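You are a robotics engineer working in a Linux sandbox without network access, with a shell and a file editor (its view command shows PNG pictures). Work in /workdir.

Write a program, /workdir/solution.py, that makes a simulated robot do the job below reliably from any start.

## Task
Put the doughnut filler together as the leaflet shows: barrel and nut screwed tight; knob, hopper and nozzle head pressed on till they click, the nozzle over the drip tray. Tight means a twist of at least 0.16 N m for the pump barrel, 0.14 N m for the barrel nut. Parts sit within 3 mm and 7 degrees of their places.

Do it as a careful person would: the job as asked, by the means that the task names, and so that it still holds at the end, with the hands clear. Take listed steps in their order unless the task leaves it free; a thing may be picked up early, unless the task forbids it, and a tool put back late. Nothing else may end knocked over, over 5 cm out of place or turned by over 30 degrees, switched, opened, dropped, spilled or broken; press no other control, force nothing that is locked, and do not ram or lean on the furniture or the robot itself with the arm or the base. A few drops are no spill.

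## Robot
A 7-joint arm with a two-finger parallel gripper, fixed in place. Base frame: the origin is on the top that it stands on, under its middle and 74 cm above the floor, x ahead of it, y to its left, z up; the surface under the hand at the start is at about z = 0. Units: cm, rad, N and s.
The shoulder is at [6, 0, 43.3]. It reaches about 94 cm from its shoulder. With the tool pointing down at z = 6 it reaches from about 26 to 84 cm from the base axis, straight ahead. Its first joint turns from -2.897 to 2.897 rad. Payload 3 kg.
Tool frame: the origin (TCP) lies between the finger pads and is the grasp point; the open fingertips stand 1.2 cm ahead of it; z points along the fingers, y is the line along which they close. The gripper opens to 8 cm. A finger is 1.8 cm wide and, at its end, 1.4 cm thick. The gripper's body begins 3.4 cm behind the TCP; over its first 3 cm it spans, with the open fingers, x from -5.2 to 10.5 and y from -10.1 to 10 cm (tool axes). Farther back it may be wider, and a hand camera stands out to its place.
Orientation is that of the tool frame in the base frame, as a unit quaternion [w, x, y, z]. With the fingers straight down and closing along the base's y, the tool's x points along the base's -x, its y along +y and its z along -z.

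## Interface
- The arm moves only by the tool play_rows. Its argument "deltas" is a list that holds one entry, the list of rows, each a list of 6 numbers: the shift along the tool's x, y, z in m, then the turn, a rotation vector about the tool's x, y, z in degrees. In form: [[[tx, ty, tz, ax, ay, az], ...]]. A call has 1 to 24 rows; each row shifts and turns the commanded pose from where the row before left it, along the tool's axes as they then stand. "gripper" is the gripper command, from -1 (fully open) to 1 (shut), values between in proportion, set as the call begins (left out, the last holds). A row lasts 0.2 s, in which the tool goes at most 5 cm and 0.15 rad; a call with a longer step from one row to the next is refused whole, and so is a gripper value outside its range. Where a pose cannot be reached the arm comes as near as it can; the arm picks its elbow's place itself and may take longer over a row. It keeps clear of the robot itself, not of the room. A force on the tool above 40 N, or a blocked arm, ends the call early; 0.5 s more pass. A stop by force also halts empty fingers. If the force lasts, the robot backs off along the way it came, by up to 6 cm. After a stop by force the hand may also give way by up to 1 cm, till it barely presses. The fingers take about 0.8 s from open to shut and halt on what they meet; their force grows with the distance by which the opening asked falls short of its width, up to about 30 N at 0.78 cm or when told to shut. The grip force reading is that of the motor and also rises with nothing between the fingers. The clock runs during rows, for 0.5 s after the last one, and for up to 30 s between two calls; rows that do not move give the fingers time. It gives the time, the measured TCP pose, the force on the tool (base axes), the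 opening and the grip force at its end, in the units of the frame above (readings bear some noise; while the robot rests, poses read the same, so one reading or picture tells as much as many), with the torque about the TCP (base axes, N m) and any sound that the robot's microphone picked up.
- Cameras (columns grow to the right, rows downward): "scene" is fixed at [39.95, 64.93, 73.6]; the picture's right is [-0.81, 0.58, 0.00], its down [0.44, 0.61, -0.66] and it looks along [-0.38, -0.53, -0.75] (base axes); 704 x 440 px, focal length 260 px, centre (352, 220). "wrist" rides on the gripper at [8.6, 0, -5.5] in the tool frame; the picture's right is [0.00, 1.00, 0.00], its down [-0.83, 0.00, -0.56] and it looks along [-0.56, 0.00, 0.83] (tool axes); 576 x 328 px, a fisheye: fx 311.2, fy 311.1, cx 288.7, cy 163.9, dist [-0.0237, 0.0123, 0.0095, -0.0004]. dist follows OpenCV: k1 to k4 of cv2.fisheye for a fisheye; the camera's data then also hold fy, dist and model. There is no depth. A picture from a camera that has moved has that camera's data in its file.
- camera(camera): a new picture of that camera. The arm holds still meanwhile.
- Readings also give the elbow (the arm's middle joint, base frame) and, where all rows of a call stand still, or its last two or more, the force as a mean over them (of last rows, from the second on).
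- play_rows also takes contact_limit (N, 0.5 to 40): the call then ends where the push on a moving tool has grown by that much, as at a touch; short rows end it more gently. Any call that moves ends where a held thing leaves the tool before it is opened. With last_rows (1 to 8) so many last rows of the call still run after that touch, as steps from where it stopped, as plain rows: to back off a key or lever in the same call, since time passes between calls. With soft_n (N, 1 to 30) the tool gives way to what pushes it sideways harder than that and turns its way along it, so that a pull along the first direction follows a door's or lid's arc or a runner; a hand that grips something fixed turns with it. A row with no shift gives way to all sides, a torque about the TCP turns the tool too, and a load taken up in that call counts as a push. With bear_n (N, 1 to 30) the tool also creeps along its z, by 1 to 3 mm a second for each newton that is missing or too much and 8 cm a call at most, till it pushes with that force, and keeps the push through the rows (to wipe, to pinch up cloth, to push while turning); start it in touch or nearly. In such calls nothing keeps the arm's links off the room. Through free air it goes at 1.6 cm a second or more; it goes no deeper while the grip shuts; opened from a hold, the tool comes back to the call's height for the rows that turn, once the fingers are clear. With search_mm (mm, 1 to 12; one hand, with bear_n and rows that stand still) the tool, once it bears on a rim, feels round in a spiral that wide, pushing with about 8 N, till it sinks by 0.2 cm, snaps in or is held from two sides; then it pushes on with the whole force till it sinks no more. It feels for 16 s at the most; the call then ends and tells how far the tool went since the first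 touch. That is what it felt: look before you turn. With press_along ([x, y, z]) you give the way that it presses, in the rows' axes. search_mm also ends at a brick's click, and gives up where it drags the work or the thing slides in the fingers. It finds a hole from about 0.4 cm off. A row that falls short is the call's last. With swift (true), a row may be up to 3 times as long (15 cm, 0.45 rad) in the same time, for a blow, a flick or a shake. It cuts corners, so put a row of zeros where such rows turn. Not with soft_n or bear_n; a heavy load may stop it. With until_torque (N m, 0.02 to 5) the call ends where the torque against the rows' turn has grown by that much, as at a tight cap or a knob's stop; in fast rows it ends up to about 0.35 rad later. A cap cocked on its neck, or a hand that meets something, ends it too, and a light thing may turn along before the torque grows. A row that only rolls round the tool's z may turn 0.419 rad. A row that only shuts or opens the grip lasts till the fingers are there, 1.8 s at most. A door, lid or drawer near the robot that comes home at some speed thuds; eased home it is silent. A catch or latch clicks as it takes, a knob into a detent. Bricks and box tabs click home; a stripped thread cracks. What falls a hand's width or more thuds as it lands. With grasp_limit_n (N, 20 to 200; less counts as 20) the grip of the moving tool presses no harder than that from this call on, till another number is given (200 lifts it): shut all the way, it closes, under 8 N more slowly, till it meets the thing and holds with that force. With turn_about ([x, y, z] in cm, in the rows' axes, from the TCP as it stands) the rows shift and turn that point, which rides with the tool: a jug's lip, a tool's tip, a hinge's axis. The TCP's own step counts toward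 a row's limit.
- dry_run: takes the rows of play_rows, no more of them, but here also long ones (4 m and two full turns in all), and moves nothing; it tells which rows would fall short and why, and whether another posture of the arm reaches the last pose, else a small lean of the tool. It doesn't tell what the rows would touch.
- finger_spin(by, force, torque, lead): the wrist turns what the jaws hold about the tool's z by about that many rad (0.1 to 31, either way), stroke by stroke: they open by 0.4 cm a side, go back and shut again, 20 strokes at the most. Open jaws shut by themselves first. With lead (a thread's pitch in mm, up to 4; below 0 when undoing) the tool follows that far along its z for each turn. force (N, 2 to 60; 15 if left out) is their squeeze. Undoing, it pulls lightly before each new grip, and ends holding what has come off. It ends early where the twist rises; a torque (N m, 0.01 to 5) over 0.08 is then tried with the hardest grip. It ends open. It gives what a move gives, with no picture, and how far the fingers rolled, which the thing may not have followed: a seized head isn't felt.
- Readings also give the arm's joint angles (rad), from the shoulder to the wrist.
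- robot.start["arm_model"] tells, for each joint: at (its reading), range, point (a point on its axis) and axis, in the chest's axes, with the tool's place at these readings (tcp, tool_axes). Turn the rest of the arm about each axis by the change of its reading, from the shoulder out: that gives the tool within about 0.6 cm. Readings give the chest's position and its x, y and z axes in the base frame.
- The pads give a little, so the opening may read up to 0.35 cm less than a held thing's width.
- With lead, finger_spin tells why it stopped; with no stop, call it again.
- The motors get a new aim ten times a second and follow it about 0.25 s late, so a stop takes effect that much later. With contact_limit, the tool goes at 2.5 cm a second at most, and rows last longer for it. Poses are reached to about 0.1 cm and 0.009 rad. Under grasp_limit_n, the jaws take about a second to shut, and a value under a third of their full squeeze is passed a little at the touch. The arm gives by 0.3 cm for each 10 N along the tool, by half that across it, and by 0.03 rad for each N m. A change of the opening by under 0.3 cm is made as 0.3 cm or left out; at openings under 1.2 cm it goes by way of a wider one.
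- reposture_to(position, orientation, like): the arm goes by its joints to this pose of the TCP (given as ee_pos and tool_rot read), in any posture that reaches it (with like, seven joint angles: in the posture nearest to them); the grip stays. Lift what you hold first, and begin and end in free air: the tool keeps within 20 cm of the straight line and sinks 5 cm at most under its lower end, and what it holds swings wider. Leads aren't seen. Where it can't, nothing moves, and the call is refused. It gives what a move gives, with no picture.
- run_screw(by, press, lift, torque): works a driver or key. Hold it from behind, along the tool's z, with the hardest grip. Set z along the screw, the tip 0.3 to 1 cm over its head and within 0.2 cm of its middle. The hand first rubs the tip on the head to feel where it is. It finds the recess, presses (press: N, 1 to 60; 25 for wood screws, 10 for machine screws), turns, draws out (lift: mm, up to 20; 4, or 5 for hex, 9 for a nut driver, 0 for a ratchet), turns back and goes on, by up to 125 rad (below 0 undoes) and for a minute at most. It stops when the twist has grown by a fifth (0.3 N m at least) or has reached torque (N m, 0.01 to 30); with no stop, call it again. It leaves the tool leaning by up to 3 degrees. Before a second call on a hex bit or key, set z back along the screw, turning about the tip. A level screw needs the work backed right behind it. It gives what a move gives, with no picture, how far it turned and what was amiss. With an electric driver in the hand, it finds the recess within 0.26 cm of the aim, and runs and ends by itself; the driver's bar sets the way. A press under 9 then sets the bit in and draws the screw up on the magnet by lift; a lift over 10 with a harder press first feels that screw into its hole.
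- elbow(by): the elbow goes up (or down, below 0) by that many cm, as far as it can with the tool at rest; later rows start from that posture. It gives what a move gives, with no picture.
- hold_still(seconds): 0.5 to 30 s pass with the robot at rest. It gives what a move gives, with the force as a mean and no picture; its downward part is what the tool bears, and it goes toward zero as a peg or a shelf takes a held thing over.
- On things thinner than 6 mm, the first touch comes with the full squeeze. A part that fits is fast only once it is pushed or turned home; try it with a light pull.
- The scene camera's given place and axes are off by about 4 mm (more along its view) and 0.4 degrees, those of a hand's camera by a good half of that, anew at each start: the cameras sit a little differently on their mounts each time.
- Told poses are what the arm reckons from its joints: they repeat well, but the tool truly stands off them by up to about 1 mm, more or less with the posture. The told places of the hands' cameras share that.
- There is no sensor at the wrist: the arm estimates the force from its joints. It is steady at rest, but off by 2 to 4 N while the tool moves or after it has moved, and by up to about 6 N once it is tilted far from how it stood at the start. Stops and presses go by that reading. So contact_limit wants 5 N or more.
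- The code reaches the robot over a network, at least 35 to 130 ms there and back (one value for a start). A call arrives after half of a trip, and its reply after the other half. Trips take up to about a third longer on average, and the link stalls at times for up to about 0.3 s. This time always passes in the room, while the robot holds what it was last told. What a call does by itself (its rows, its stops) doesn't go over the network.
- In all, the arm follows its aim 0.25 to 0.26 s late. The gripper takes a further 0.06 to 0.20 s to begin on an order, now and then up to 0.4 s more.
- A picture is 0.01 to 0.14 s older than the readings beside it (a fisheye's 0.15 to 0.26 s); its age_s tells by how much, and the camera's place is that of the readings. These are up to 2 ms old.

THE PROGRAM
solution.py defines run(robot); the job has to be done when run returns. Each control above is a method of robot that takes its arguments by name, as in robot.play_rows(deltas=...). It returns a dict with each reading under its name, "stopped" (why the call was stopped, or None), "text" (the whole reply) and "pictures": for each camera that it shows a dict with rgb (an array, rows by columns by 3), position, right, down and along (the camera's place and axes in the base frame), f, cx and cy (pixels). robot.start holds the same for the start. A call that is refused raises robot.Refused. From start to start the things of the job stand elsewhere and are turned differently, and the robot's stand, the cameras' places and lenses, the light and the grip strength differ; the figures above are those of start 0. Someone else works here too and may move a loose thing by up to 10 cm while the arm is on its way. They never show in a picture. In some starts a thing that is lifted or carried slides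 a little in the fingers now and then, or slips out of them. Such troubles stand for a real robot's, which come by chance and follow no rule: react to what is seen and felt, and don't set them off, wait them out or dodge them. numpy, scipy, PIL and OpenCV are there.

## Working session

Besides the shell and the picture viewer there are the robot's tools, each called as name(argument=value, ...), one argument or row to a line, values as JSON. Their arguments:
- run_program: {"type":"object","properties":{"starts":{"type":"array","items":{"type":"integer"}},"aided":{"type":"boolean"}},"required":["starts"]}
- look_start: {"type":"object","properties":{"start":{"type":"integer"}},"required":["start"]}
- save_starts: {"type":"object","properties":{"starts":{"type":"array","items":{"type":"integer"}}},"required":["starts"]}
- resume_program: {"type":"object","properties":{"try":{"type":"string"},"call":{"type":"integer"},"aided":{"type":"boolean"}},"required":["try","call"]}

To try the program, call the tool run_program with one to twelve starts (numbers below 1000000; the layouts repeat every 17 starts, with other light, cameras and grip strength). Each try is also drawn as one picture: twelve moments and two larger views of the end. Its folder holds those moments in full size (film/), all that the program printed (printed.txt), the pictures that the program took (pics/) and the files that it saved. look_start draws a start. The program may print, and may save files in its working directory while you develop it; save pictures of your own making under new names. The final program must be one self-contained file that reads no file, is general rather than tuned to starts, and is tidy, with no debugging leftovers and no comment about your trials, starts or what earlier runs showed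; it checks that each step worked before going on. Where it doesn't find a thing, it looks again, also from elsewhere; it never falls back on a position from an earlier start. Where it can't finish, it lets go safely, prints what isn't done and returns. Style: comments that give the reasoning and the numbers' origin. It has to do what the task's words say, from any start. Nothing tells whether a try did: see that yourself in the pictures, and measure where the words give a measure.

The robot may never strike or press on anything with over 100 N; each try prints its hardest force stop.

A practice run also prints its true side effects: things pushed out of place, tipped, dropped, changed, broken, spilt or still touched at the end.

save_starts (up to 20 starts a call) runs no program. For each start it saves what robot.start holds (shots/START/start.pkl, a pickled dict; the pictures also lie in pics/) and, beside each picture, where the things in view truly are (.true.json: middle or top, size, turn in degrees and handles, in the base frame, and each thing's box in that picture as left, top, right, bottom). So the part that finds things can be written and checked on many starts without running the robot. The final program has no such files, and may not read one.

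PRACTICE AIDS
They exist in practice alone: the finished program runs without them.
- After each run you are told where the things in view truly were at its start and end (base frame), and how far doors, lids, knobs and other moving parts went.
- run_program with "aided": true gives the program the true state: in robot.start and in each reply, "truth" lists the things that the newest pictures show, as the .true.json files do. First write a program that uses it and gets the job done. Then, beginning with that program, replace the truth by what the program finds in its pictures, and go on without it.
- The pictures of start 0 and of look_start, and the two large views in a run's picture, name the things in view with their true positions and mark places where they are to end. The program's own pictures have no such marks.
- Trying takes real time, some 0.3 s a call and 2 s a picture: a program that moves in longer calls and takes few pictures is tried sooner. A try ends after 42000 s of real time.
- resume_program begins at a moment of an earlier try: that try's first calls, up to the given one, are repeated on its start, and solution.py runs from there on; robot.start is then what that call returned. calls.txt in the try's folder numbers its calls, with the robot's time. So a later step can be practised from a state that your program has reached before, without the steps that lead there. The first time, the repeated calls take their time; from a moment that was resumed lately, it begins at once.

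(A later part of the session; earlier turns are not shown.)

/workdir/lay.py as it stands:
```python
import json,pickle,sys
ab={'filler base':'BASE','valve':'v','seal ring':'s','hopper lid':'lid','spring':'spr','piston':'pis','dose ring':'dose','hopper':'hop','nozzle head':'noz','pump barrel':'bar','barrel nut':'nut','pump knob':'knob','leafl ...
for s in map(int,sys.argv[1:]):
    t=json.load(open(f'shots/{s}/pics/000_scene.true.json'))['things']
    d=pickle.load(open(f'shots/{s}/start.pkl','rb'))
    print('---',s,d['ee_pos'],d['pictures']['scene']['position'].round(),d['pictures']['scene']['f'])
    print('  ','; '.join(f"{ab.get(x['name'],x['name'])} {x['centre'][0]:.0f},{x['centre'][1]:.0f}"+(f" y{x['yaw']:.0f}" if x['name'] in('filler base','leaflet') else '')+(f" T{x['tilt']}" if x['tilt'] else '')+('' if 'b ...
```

View /workdir/a.png

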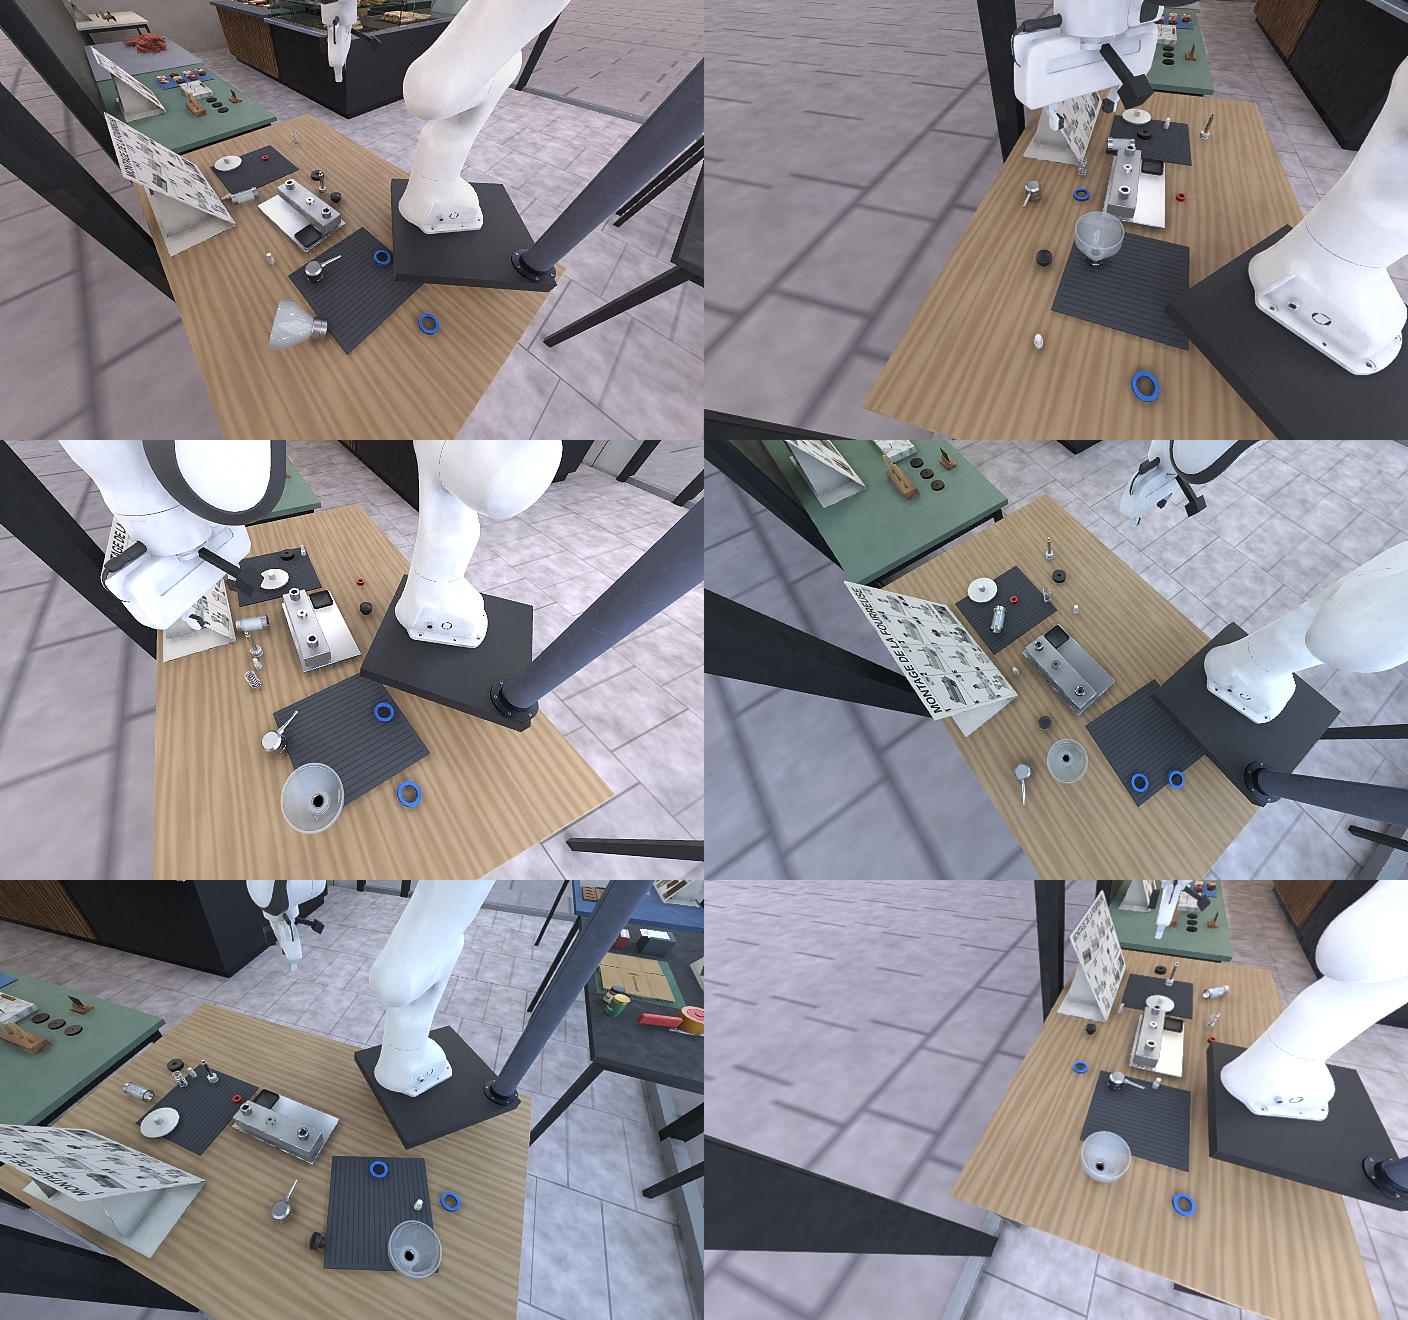

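View /workdir/b.png

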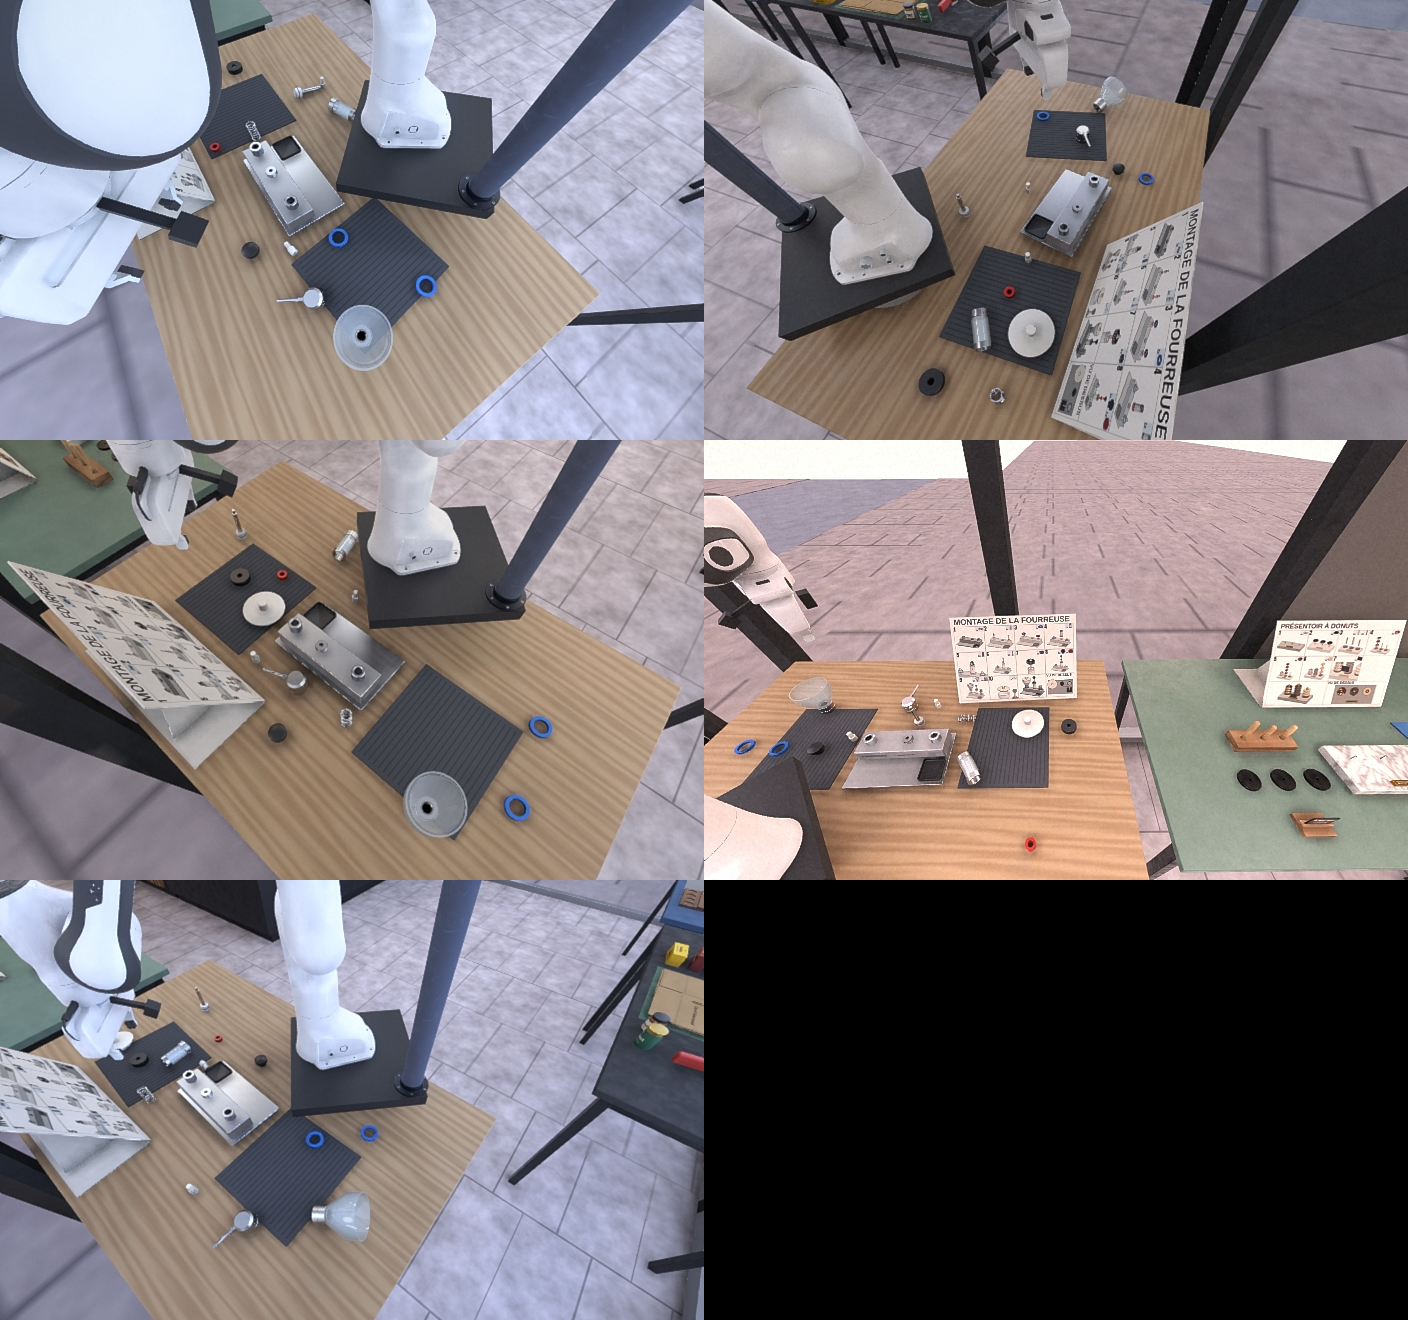

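save_starts(
  starts=[17,18,19,20,21,22,23,24,25,26,27,28,29,30,31,32,33,1700,170013],
)

```text
shots/17: start.pkl, pics/000_scene.true.json, pics/000_wrist.true.json
shots/18: start.pkl, pics/000_scene.true.json, pics/000_wrist.true.json
shots/19: start.pkl, pics/000_scene.true.json, pics/000_wrist.true.json
shots/20: start.pkl, pics/000_scene.true.json, pics/000_wrist.true.json
shots/21: start.pkl, pics/000_scene.true.json, pics/000_wrist.true.json
shots/22: start.pkl, pics/000_scene.true.json, pics/000_wrist.true.json
shots/23: start.pkl, pics/000_scene.true.json, pics/000_wrist.true.json
shots/24: start.pkl, pics/000_scene.true.json, pics/000_wrist.true.json
shots/25: start.pkl, pics/000_scene.true.json, pics/000_wrist.true.json
shots/26: start.pkl, pics/000_scene.true.json, pics/000_wrist.true.json
shots/27: start.pkl, pics/000_scene.true.json, pics/000_wrist.true.json
shots/28: start.pkl, pics/000_scene.true.json, pics/000_wrist.true.json
shots/29: start.pkl, pics/000_scene.true.json, pics/000_wrist.true.json
shots/30: start.pkl, pics/000_scene.true.json, pics/000_wrist.true.json
shots/31: start.pkl, pics/000_scene.true.json, pics/000_wrist.true.json
shots/32: start.pkl, pics/000_scene.true.json, pics/000_wrist.true.json
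shots/33: start.pkl, pics/000_scene.true.json, pics/000_wrist.true.json
shots/1700: start.pkl, pics/000_scene.true.json, pics/000_wrist.true.json
shots/170013: start.pkl, pics/000_scene.true.json, pics/000_wrist.true.json
```

```bash
cd /workdir; python3 lay.py 17 18 23 29 30 1700 170013; pip list 2>/dev/null | head -60; which gcc g++ cc clang; python3 --version; lscpu | grep -E "Model name|Flags" | cut -c1-300
```

```text
--- 17 [34.27, 34.34, 32.08] [ 22. -65.  74.] 274.4
   BASE 30,13 y-89; v 44,26; s 36,40; v 44,1; s 20,52; lid 34,-20; spr 16,-27; pis 24,-26; dose 16,9; hop 34,56; noz 43,15; bar 47,-10 T89; nut 32,-38; knob 51,17; mat 30,45
--- 18 [46.89, -12.41, 30.87] [22. 50. 58.] 244.1
   BASE 37,9 y-42; v 38,-9; s 11,48; v 68,-14; s 3,35; lid 64,-23; spr 49,18; pis 60,-7; dose 46,-7; hop 22,41; noz 33,39; bar 40,-34 T91; nut 49,-18 T11; knob 20,2; mat 61,-9; leaf 76,10 y-45
--- 23 [28.59, -31.81, 33.37] [ 5. 50. 74.] 349.4
   BASE 44,-4 y140; v 48,14; s 17,11; v 72,-10 T94; s 6,28; lid 80,-30; spr 57,-49; pis 38,-16; dose 66,-35; hop 35,32 T70; noz 32,17; bar 64,-10 T91; nut 42,-25; knob 33,-12
--- 29 [42.01, -23.18, 27.25] [22. 65. 74.] 296.6
   BASE 28,18 y-44; v 23,36 T90; s 12,31; v 30,-20; s -9,38; lid 68,-6 T5; spr 43,5; pis 34,-16 T98; dose 52,12; hop 3,50; noz 17,46 T14; bar 20,-9 T91; nut 61,-22; knob 31,38; mat 52,-3
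--- 30 [48.34, -17.76, 35.34] [  5. -50.  74.] 244.9
   BASE 49,-3 y-144; v 41,8; s 77,-3; v 32,-14; s 60,38; lid 26,-31; spr 15,-40; pis 21,8; dose 25,-20; hop 84,35 T70; noz 66,19; bar 16,-26 T91; nut 3,-31; knob 70,4; leaf 45,-40 y-136; mat 25,-22
--- 1700 [39.55, 28.78, 26.13] [ 22. -65.  58.] 344.8
   BASE 30,13 y-89; v 44,26; s 36,40; v 44,1; s 20,52; lid 34,-20; spr 16,-27; pis 24,-26; dose 16,9; hop 34,56; noz 43,15; bar 47,-10 T89; nut 32,-38; knob 51,17; mat 31,45
--- 170013 [42.84, 2.28, 34.23] [ 22. -65.  74.] 288.2
   BASE 49,-3 y-144; v 41,8; s 77,-3; v 32,-14; s 60,38; lid 26,-31; spr 15,-40; pis 21,8; dose 25,-20; hop 84,35 T70; noz 66,19; bar 16,-26 T91; nut 3,-31; knob 70,4
Python 3.13.15which: no gcc in (/usr/local/sbin:/usr/local/bin:/usr/sbin:/usr/bin:/sbin:/bin)
which: no g++ in (/usr/local/sbin:/usr/local/bin:/usr/sbin:/usr/bin:/sbin:/bin)
which: no cc in (/usr/local/sbin:/usr/local/bin:/usr/sbin:/usr/bin:/sbin:/bin)
which: no clang in (/usr/local/sbin:/usr/local/bin:/usr/sbin:/usr/bin:/sbin:/bin)
bash: lscpu: command not found
```

look_start(
  start=1,
)

```text
clock: 0.0
ee_pos: [24.38, 33.53, 29.23]
tool_rot: [-0.001, 0.002, 1.0, -0.001]
contact_force: [0.0, 0.0, 0.0]
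moment: [0.0, 0.0, 0.0]
width: 8.02
grasp_force: 0.0
joint angles: [1.035, -0.255, 0.037, 2.759, 0.016, 0.637, 1.059]
elbow: [5.81, 0.21, 76.0]
chest position: [0.02, 0.01, 43.29]
chest axes: [[1.0, 0.0, 0.0], [0.0, 1.0, 0.0], [0.0, 0.0, 1.0]]
pictures: runs/003_start1/pics/000_scene.png, runs/003_start1/pics/000_wrist.png
```

View /workdir/runs/003_start1/pics/000_scene.png

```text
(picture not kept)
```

```bash
mkdir -p /workdir/dev; cd /workdir; cat > dev/mini.py <<'E'
import numpy as np, cv2, time, pickle
from scipy.spatial.transform import Rotation as Rot
def qR(q): return Rot.from_quat([q[1],q[2],q[3],q[0]]).as_matrix()
def Rq(R):
    q=Rot.from_matrix(R).as_quat(); return [float(q[3]),float(q[0]),float(q[1]),float(q[2])]
def rv(v): return Rot.from_rotvec(v).as_matrix()
DOWN=np.diag([-1.,1,-1])
def down(yaw,pitch=0.): return rv([0,0,yaw])@DOWN@rv([0,-pitch,0])
CAMP=np.array([8.75,-.04,-5.48]); CAMA=np.array([-.5625,0,.8268])
class M:
    def __init__(s,robot):
        s.r=robot; s.up(robot.start); s.pics=[]
    def up(s,o):
        s.o=o; s.p=np.array(o['ee_pos']); s.R=qR(o['tool_rot']); s.q=np.array(o['joint angles']); return o
    def rows(s,p0,R0,p,R,step=4.5,ang=.14):
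        d=Rot.from_matrix(R0.T@R).as_rotvec()
        n=int(max(1,np.ceil(np.linalg.norm(p-p0)/step),np.ceil(np.linalg.norm(d)/ang)))
        out=[]
        for i in range(n):
            Ri=R0@rv(d*i/n)
            out.append([*map(float,Ri.T@(p-p0)/n/100),*map(float,np.degrees(d/n))])
        return out
    def go(s,p,R=None,step=4.5,**k):
        R=s.R if R is None else R
        rows=s.rows(s.p,s.R,np.array(p,float),R,step)
        for i in range(0,len(rows),24):
            s.up(s.r.play_rows(deltas=[rows[i:i+24]],**k))
            if s.o['stopped']: print('STOP',s.o['stopped']); break
        print('go',np.round(p,2),'err',(s.p-p).round(2),np.round(Rot.from_matrix(R.T@s.R).as_rotvec(),4),'q',s.q.round(2),'t',s.o['clock'],'F',s.o['contact_force'])
        return s.o
    def grip(s,w,**k):
        return s.up(s.r.play_rows(deltas=[[[0]*6]],gripper=float(1-w/4),**k))
    def view(s,pt,yaw,pitch,dist,tag='',up=0.2):
        R=down(yaw,pitch)
        a=rv([0,up,0])@CAMA
        s.go(np.array(pt)-R@(CAMP+a*dist),R)
        return s.snap(tag)
    def snap(s,tag='',cam='wrist'):
        o=s.r.camera(camera=cam); pic=dict(o['pictures'][cam]); pic.update(tag=tag,p=s.p,R=s.R,truth=o.get('truth'),width=s.o['width'],q=s.q); s.pics.append(pic); return o
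    def save(s): pickle.dump(s.pics,open('pics.pkl','wb'))
E
cat dev/mini.py > solution.py; cat >> solution.py <<'E'
def run(robot):
    m=M(robot)
    T={}
    for t in robot.start['truth']: T.setdefault(t['name'],t)
    print(robot.start['truth'][0])
    o=m.go([35,0,35],down(np.radians(45)))
    print(o['text']); print(o.keys(), o['pictures'].keys())
    y=np.radians(45); f=np.array([np.cos(y),np.sin(y),0]); l=np.array([-f[1],f[0],0])
    c=np.array([76,10,0.])-f*9.65
    for z in (20.,12.5,5):
        for u in (15,5,-5,-15)[::1 if z!=12.5 else -1]:
            o=m.view(c+l*u+f*z*0.47+[0,0,z],y,np.radians(40 if z>10 else 25),17 if z>10 else 19,'leaf',up=.15)
    print(o['text']); print(o.keys())
    m.go([40,0,30],down(y))
    b=np.array(T['filler base']['centre'])
    m.view(b,y,0,30,'base')
    m.view(b,y,-.35,30,'base')
    m.save()
E
```

```text
(no output)
```

run_program(
  starts=[1],
  aided=true,
)

```text
start 1: the program ran to its end; ended at 23 s after 30 calls; force stops 0; side effects: none; picture: runs/004_start1/film.png
truly, at the start (base frame, cm): filler base middle [37.2, 9.3, 3.7], turned -42.0 degrees; valve middle [37.8, -9.3, 1.8], turned -63.0 degrees; seal ring middle [11.0, 47.9, 1.0], turned -73.0 degrees; valve middle [68.2, -14.4, 2.3], turned -46.0 degrees; seal ring middle [3.4, 34.6, 1.0], turned -42.0 degrees; hopper lid middle [63.7, -22.6, 2.2], turned -116.0 degrees; spring middle [49.4, 17.8, 2.6], turned -30.0 degrees; piston middle [60.2, -6.7, 5.0], turned -25.0 degrees; dose ring middle [45.9, -7.3, 1.1], turned 141.0 degrees; hopper middle [22.2, 40.9, 6.0], turned 137.0 degrees; nozzle head middle [32.8, 38.9, 2.8], turned 133.0 degrees; pump barrel middle [40.5, -34.5, 2.0], turned -39.0 degrees; barrel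 nut middle [49.2, -17.7, 1.2], turned 120.0 degrees; pump knob middle [20.5, 1.5, 1.5], turned -142.0 degrees; drying mat middle [15.7, 36.3, 0.3], turned -42.0 degrees
truly, at the end (base frame, cm): filler base middle [37.2, 9.3, 3.7], turned -42.0 degrees; valve middle [37.8, -9.3, 1.8], turned -63.0 degrees; seal ring middle [11.0, 47.9, 1.0], turned -73.0 degrees; valve middle [68.2, -14.4, 2.3], turned -46.0 degrees; seal ring middle [3.4, 34.6, 1.0], turned -42.0 degrees; hopper lid middle [63.7, -22.6, 2.2], turned -116.0 degrees; spring middle [49.4, 17.8, 2.6], turned -30.0 degrees; piston middle [60.2, -6.7, 5.0], turned -25.0 degrees; dose ring middle [45.9, -7.3, 1.1], turned 141.0 degrees; hopper middle [22.2, 40.9, 6.0], turned 137.0 degrees; nozzle head middle [32.8, 38.9, 2.8], turned 133.0 degrees; pump barrel middle [40.5, -34.5, 2.0], turned -39.0 degrees; barrel nut middle [49.2, -17.7, 1.2], turned 120.0 degrees; pump knob middle [20.5, 1.5, 1.5], turned -142.0 degrees; drying mat middle [60.6, -9.4, 0.3], turned -45.0 degrees; leaflet middle [76.3, 10.2, 13.3], turned -45.0 degrees
1.0, 0.0], [0.0, 0.0, 1.0]]
dict_keys(['stopped', 'text', 'clock', 'ee_pos', 'tool_rot', 'contact_force', 'moment', 'width', 'grasp_force', 'joint angles', 'elbow', "joints allow a turn about the tool's z of", 'chest position', 'chest axes', 'truth', 'pictures']) dict_keys([])
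go [61.47 16.74 28.44] err [-0.02  0.04  0.02] [ 0.0016  0.0033 -0.0035] q [ 2.3  -0.51 -2.06  2.46  0.03 -0.14 -0.77] t 4.4 F [1.9, -0.4, -1.3]
go [68.54  9.67 28.44] err [ 0.04 -0.07 -0.05] [-0.004  -0.0015  0.0005] q [ 2.24 -0.65 -2.13  2.25 -0.04  0.04 -0.87] t 5.6 F [1.1, 1.8, -0.7]
go [75.61  2.6  28.44] err [ 0.01 -0.07 -0.03] [-0.0052 -0.0046  0.0002] q [ 2.24 -0.79 -2.19  1.97 -0.1   0.23 -0.95] t 6.8 F [1.3, 0.6, 1.1]
go [82.68 -4.47 28.44] err [-0.06  0.02  0.11] [0.0032 0.0034 0.0007] q [ 2.31 -0.94 -2.26  1.62 -0.15  0.45 -1.  ] t 8.0 F [-0.1, -0.3, -1.2]
go [80.19 -6.97 20.94] err [-0.04  0.02  0.02] [ 0.0081  0.0014 -0.0011] q [ 2.27 -1.04 -2.3   1.69 -0.16  0.34 -1.1 ] t 9.2 F [1.2, 1.4, -0.9]
go [73.12  0.1  20.94] err [-0.03 -0.09  0.03] [-0.0001 -0.0046  0.0011] q [ 2.22 -0.91 -2.26  2.03 -0.16  0.11 -1.02] t 10.4 F [2.3, -0.1, -0.4]
go [66.05  7.17 20.94] err [-0.03  0.05 -0.07] [0.0007 0.0045 0.0016] q [ 2.26 -0.78 -2.25  2.31 -0.14 -0.1  -0.92] t 11.6 F [2.2, 0.3, -1.4]
go [58.98 14.25 20.94] err [ 0.05 -0.01  0.12] [0.0021 0.001  0.0011] q [ 2.38 -0.66 -2.24  2.52 -0.06 -0.31 -0.83] t 12.8 F [1.4, -1.5, -1.8]
go [57.06 12.33 15.78] err [ 0.05 -0.04 -0.03] [-0.0084 -0.0052 -0.0061] q [ 2.68 -0.56 -2.52  2.48  0.08 -0.14 -0.84] t 13.8 F [-0.1, 0.8, -2.3]
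go [64.13  5.26 15.78] err [-0.02 -0.04  0.01] [-0.0019  0.0074  0.0069] q [ 2.58 -0.64 -2.56  2.27  0.01  0.04 -0.91] t 15.1 F [1.3, -1.1, -1.0]
go [71.2  -1.81 15.78] err [-0.04  0.12  0.09] [ 0.0037 -0.0033  0.0023] q [ 2.52 -0.77 -2.58  2.   -0.05  0.22 -0.98] t 16.2 F [1.5, 0.0, 0.5]
go [78.27 -8.88 15.78] err [-0.04 -0.02 -0.04] [-0.0025 -0.0027 -0.0047] q [ 2.42 -0.99 -2.51  1.63 -0.27  0.46 -0.94] t 17.5 F [0.2, 1.0, -0.5]
taken
dict_keys(['stopped', 'text', 'taken', 'truth', 'pictures'])
go [40  0 30] err [ 0.    0.11 -0.01] [ 0.006  -0.004   0.0014] q [ 2.37  0.6  -2.26  2.85  0.65  0.8  -1.24] t 20.1 F [0.8, 0.1, -1.5]
go [35.15  7.31 25.88] err [ 0.02 -0.02 -0.01] [0.0011 0.0026 0.004 ] q [ 2.52  0.71 -2.03  2.96  0.94  0.81 -1.17] t 21.2 F [1.2, -0.3, -0.7]
go [40.65 12.81 25.52] err [ 0.04  0.05 -0.09] [ 0.0021  0.0032 -0.0024] q [ 2.05  0.63 -1.58  2.56  0.56  1.05 -0.83] t 22.4 F [0.8, 2.0, -1.0]
```

```bash
cd /workdir; ls runs/004_start1 runs/004_start1/pics | head -30; head -22 runs/004_start1/printed.txt; cat > dev/mont.py <<'E'
import sys,pickle,cv2,numpy as np
def mont(ims,nc,out='/workdir/a.png',fx=1):
    ims=[cv2.resize(i,None,fx=fx,fy=fx,interpolation=cv2.INTER_CUBIC if fx>=1 else cv2.INTER_AREA) for i in ims]
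    while len(ims)%nc: ims.append(ims[0]*0)
    cv2.imwrite(out,np.vstack([np.hstack(ims[i:i+nc]) for i in range(0,len(ims),nc)])[:,:,::-1])
E
python3 -c "
import sys;sys.path.insert(0,'dev')
from mont import *
P=pickle.load(open('runs/004_start1/pics.pkl','rb'))
I=[p['rgb'][::-1,::-1][:,120:456] for p in P]
mont(I[:4]+I[4:8][::-1]+I[8:12],4,fx=1.4)
mont([p['rgb'][::-1,::-1] for p in P[12:]],1,'b.png',2)
"
```

```text
runs/004_start1:
calls.txt
film
film.png
pics
pics.pkl
printed.txt
solution.py

runs/004_start1/pics:
000_scene.json
000_scene.png
000_wrist.json
000_wrist.png
003_wrist.json
003_wrist.png
006_wrist.json
006_wrist.png
008_wrist.json
008_wrist.png
010_wrist.json
010_wrist.png
012_wrist.json
012_wrist.png
014_wrist.json
014_wrist.png
017_wrist.json
017_wrist.png
019_wrist.json
019_wrist.png
{'name': 'filler base', 'centre': [37.2, 9.3, 3.7], 'size': [27.0, 16.0, 7.4], 'yaw': -42.0, 'tilt': 0, 'foot_top_z': [0.0, 7.4]}
go [35  0 35] err [ 0.02 -0.01  0.  ] [-0.0018 -0.0008 -0.0005] q [ 0.56 -0.88 -0.63  2.93 -0.55  1.05 -0.37] t 2.2 F [0.7, 2.0, -1.1]
clock: 2.2
ee_pos: [35.02, -0.01, 35.0]
tool_rot: [0.0, -0.383, 0.924, 0.001]
contact_force: [0.7, 2.0, -1.1]
moment: [-0.37, 0.04, -0.1]
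width: 8.02
grasp_force: 0.1
joint angles: [0.562, -0.878, -0.628, 2.932, -0.545, 1.051, -0.367]
elbow: [-8.4, -14.79, 68.61]
joints allow a turn about the tool's z of: [2.967, -3.665]
chest position: [0.02, 0.01, 43.29]
chest axes: [[1.0, -0.0001, 0.0], [0.0001, 1.0, 0.0], [0.0, 0.0, 1.0]]
dict_keys(['stopped', 'text', 'clock', 'ee_pos', 'tool_rot', 'contact_force', 'moment', 'width', 'grasp_force', 'joint angles', 'elbow', "joints allow a turn about the tool's z of", 'chest position', 'chest axes', 'truth', 'pictures']) dict_keys([])
go [61.47 16.74 28.44] err [-0.02  0.04  0.02] [ 0.0016  0.0033 -0.0035] q [ 2.3  -0.51 -2.06  2.46  0.03 -0.14 -0.77] t 4.4 F [1.9, -0.4, -1.3]
go [68.54  9.67 28.44] err [ 0.04 -0.07 -0.05] [-0.004  -0.0015  0.0005] q [ 2.24 -0.65 -2.13  2.25 -0.04  0.04 -0.87] t 5.6 F [1.1, 1.8, -0.7]
go [75.61  2.6  28.44] err [ 0.01 -0.07 -0.03] [-0.0052 -0.0046  0.0002] q [ 2.24 -0.79 -2.19  1.97 -0.1   0.23 -0.95] t 6.8 F [1.3, 0.6, 1.1]
go [82.68 -4.47 28.44] err [-0.06  0.02  0.11] [0.0032 0.0034 0.0007] q [ 2.31 -0.94 -2.26  1.62 -0.15  0.45 -1.  ] t 8.0 F [-0.1, -0.3, -1.2]
go [80.19 -6.97 20.94] err [-0.04  0.02  0.02] [ 0.0081  0.0014 -0.0011] q [ 2.27 -1.04 -2.3   1.69 -0.16  0.34 -1.1 ] t 9.2 F [1.2, 1.4, -0.9]
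go [73.12  0.1  20.94] err [-0.03 -0.09  0.03] [-0.0001 -0.0046  0.0011] q [ 2.22 -0.91 -2.26  2.03 -0.16  0.11 -1.02] t 10.4 F [2.3, -0.1, -0.4]
go [66.05  7.17 20.94] err [-0.03  0.05 -0.07] [0.0007 0.0045 0.0016] q [ 2.26 -0.78 -2.25  2.31 -0.14 -0.1  -0.92] t 11.6 F [2.2, 0.3, -1.4]
```

View /workdir/a.png

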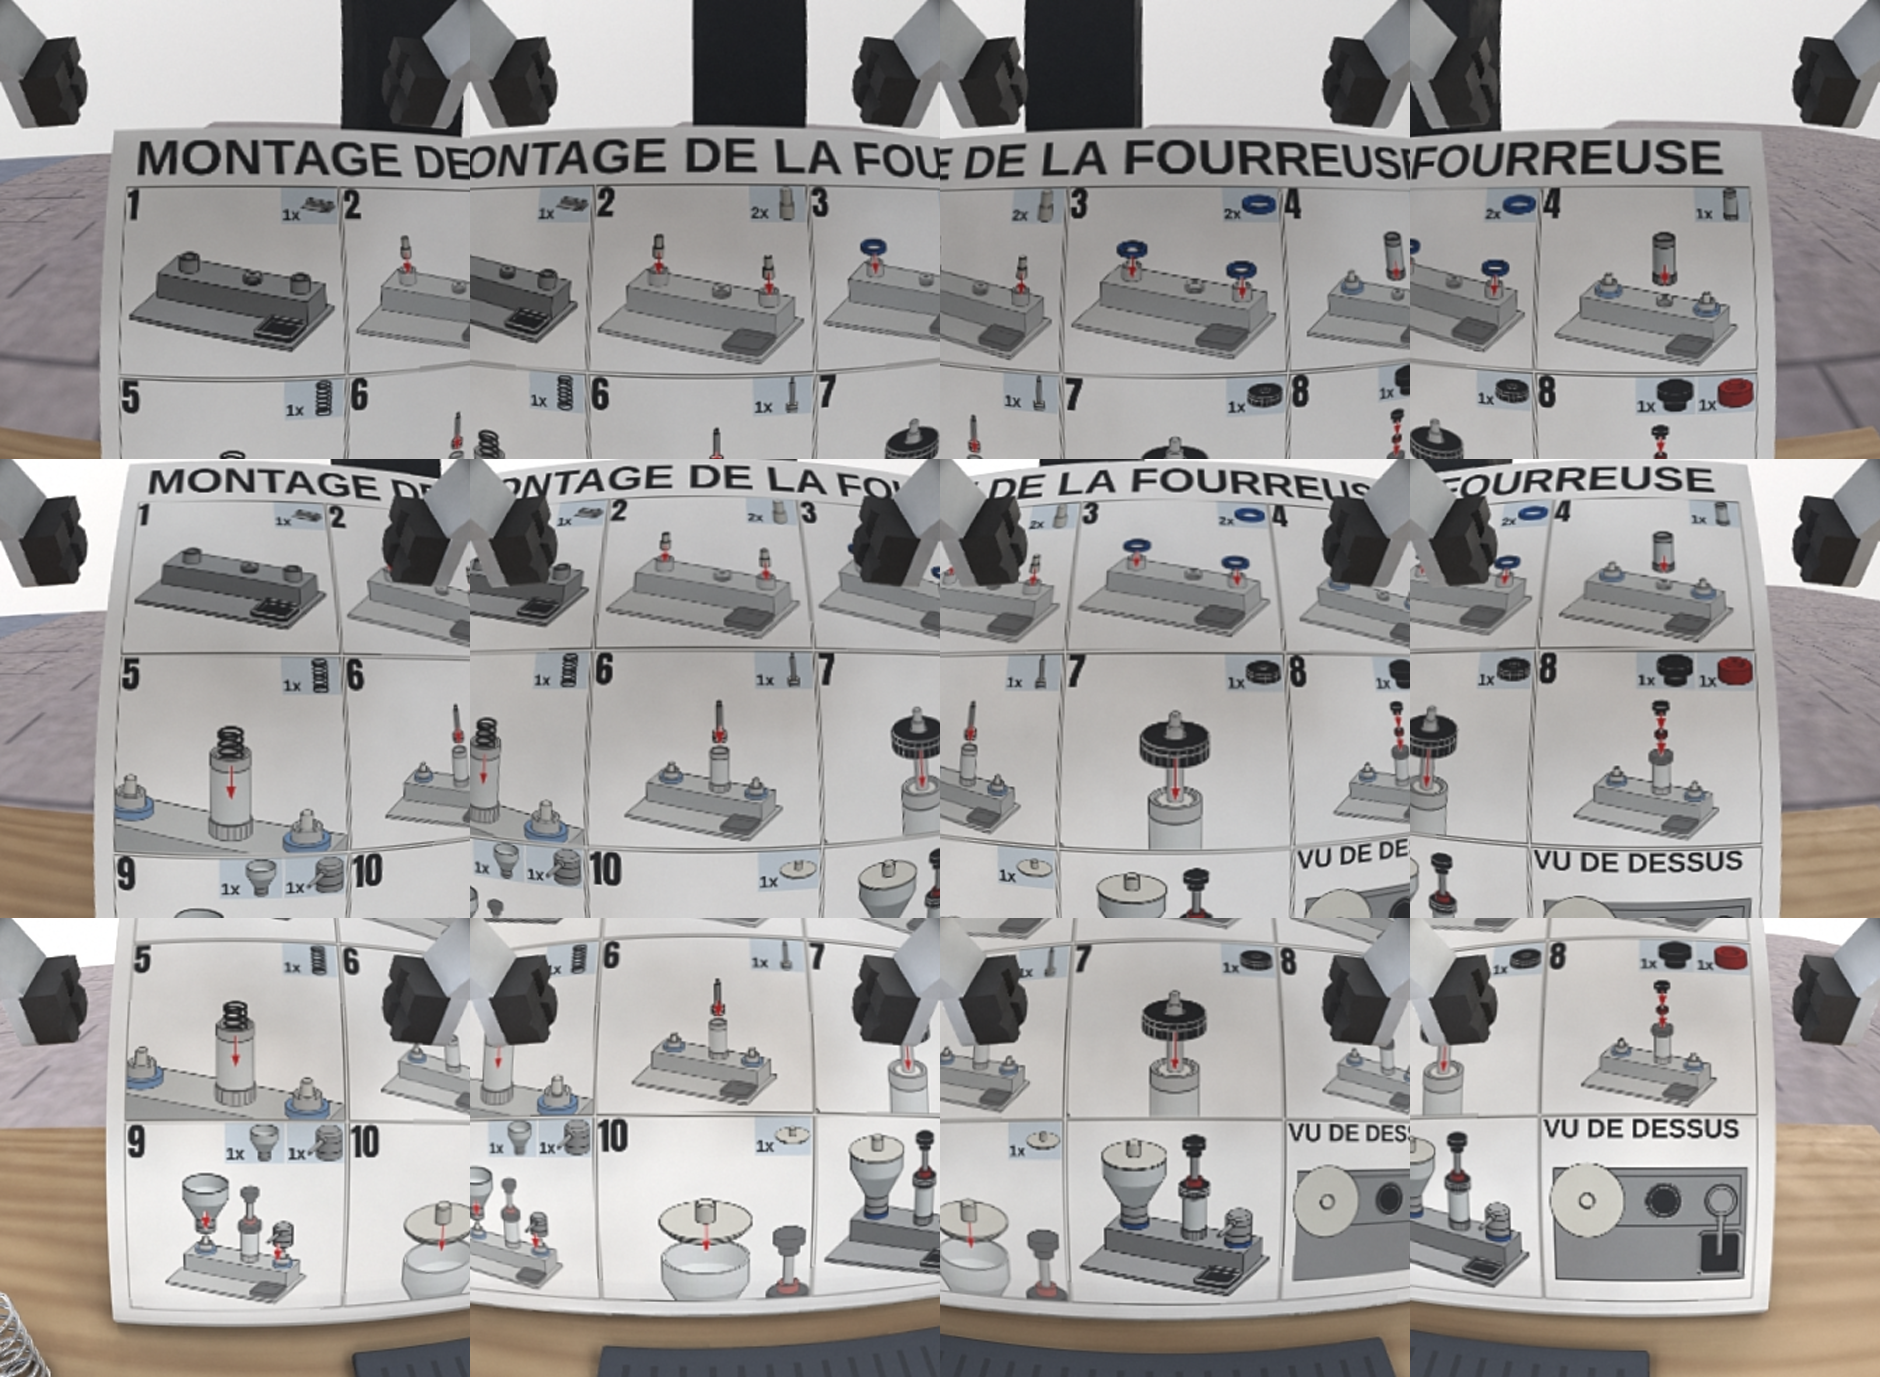

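View /workdir/b.png

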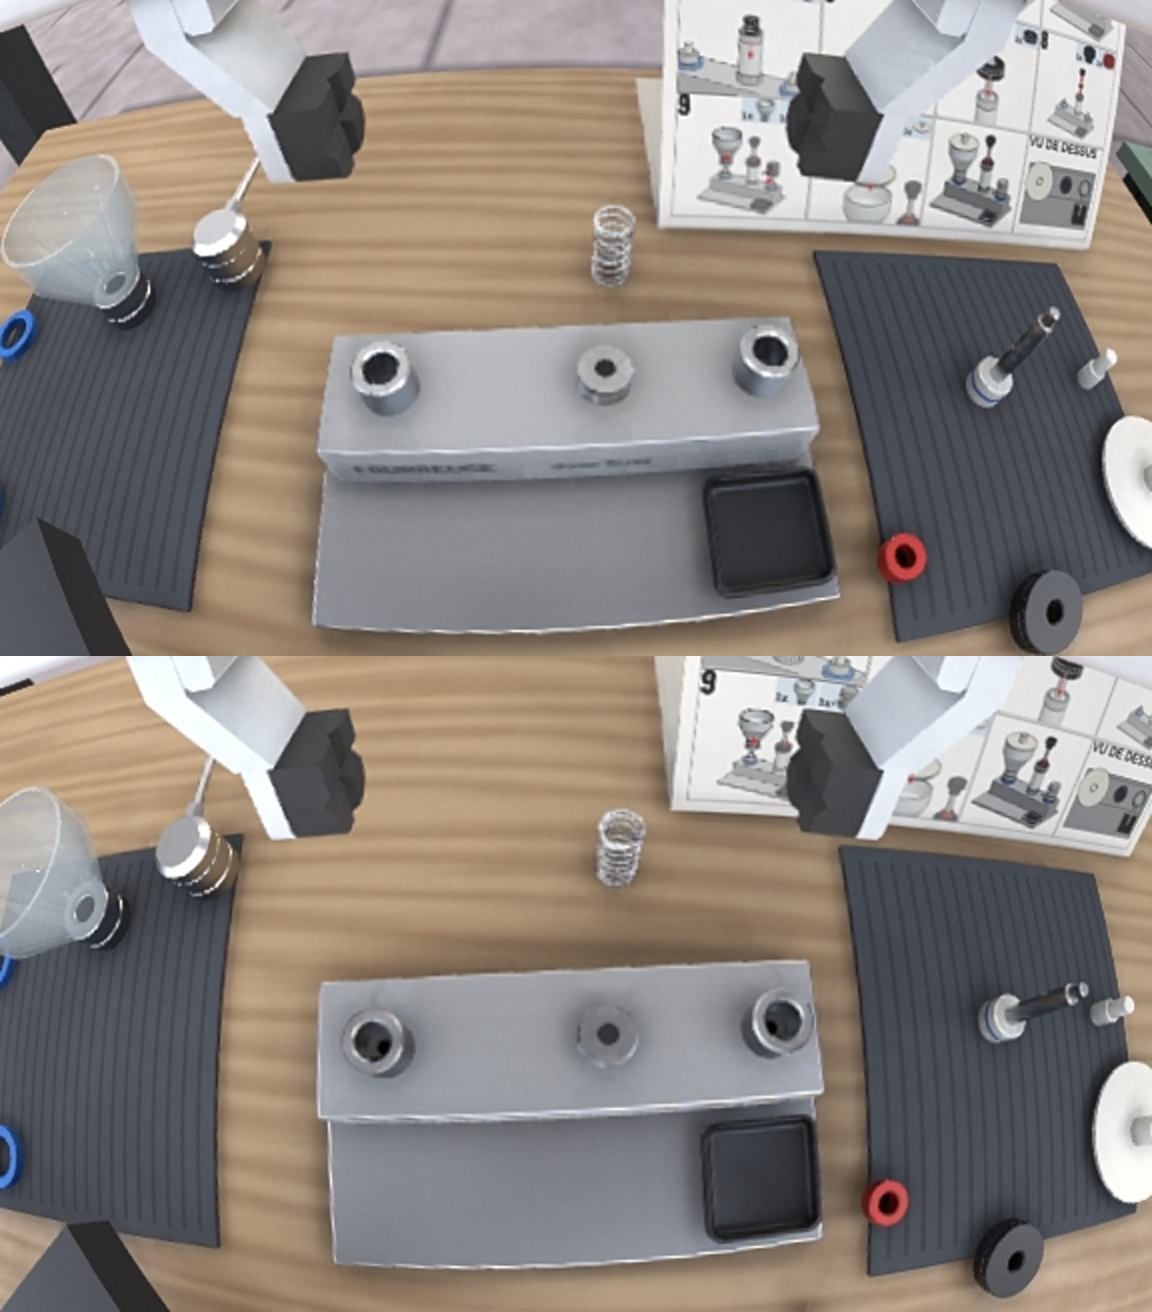

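```bash
cd /workdir; cat dev/mini.py > solution.py; cat >> solution.py <<'E'
def run(robot):
    m=M(robot)
    T={}
    for t in robot.start['truth']: T.setdefault(t['name'],t)
    bx=round(T['filler base']['centre'][0])
    todo={47:[('piston',-20),('nozzle head',20),('pump knob',60),('valve',70)],
          37:[('pump barrel',-39),('pump barrel',-129),('pump barrel',45),('hopper lid',-10),('nozzle head',50),('hopper',75)],
          22:[('spring',75),('seal ring',100),('piston',-30)],
          34:[('barrel nut',-40),('dose ring',-70)]}[bx]
    for n,y in todo:
        c=np.array(T[n]['centre']); y=np.radians(y)
        d=max(10,max(T[n]['size'])*1.6)
        m.go([m.p[0],m.p[1],30]); m.go([c[0],c[1],30],down(y))
        for pit in (-.3,.2,.65):
            m.view(c,y,pit,d+(4 if pit<0 else 1 if pit<.3 else 0),n,up=0.05)
            m.pics[-1]['T']=T[n]
    m.save()
E
```

```text
(no output)
```

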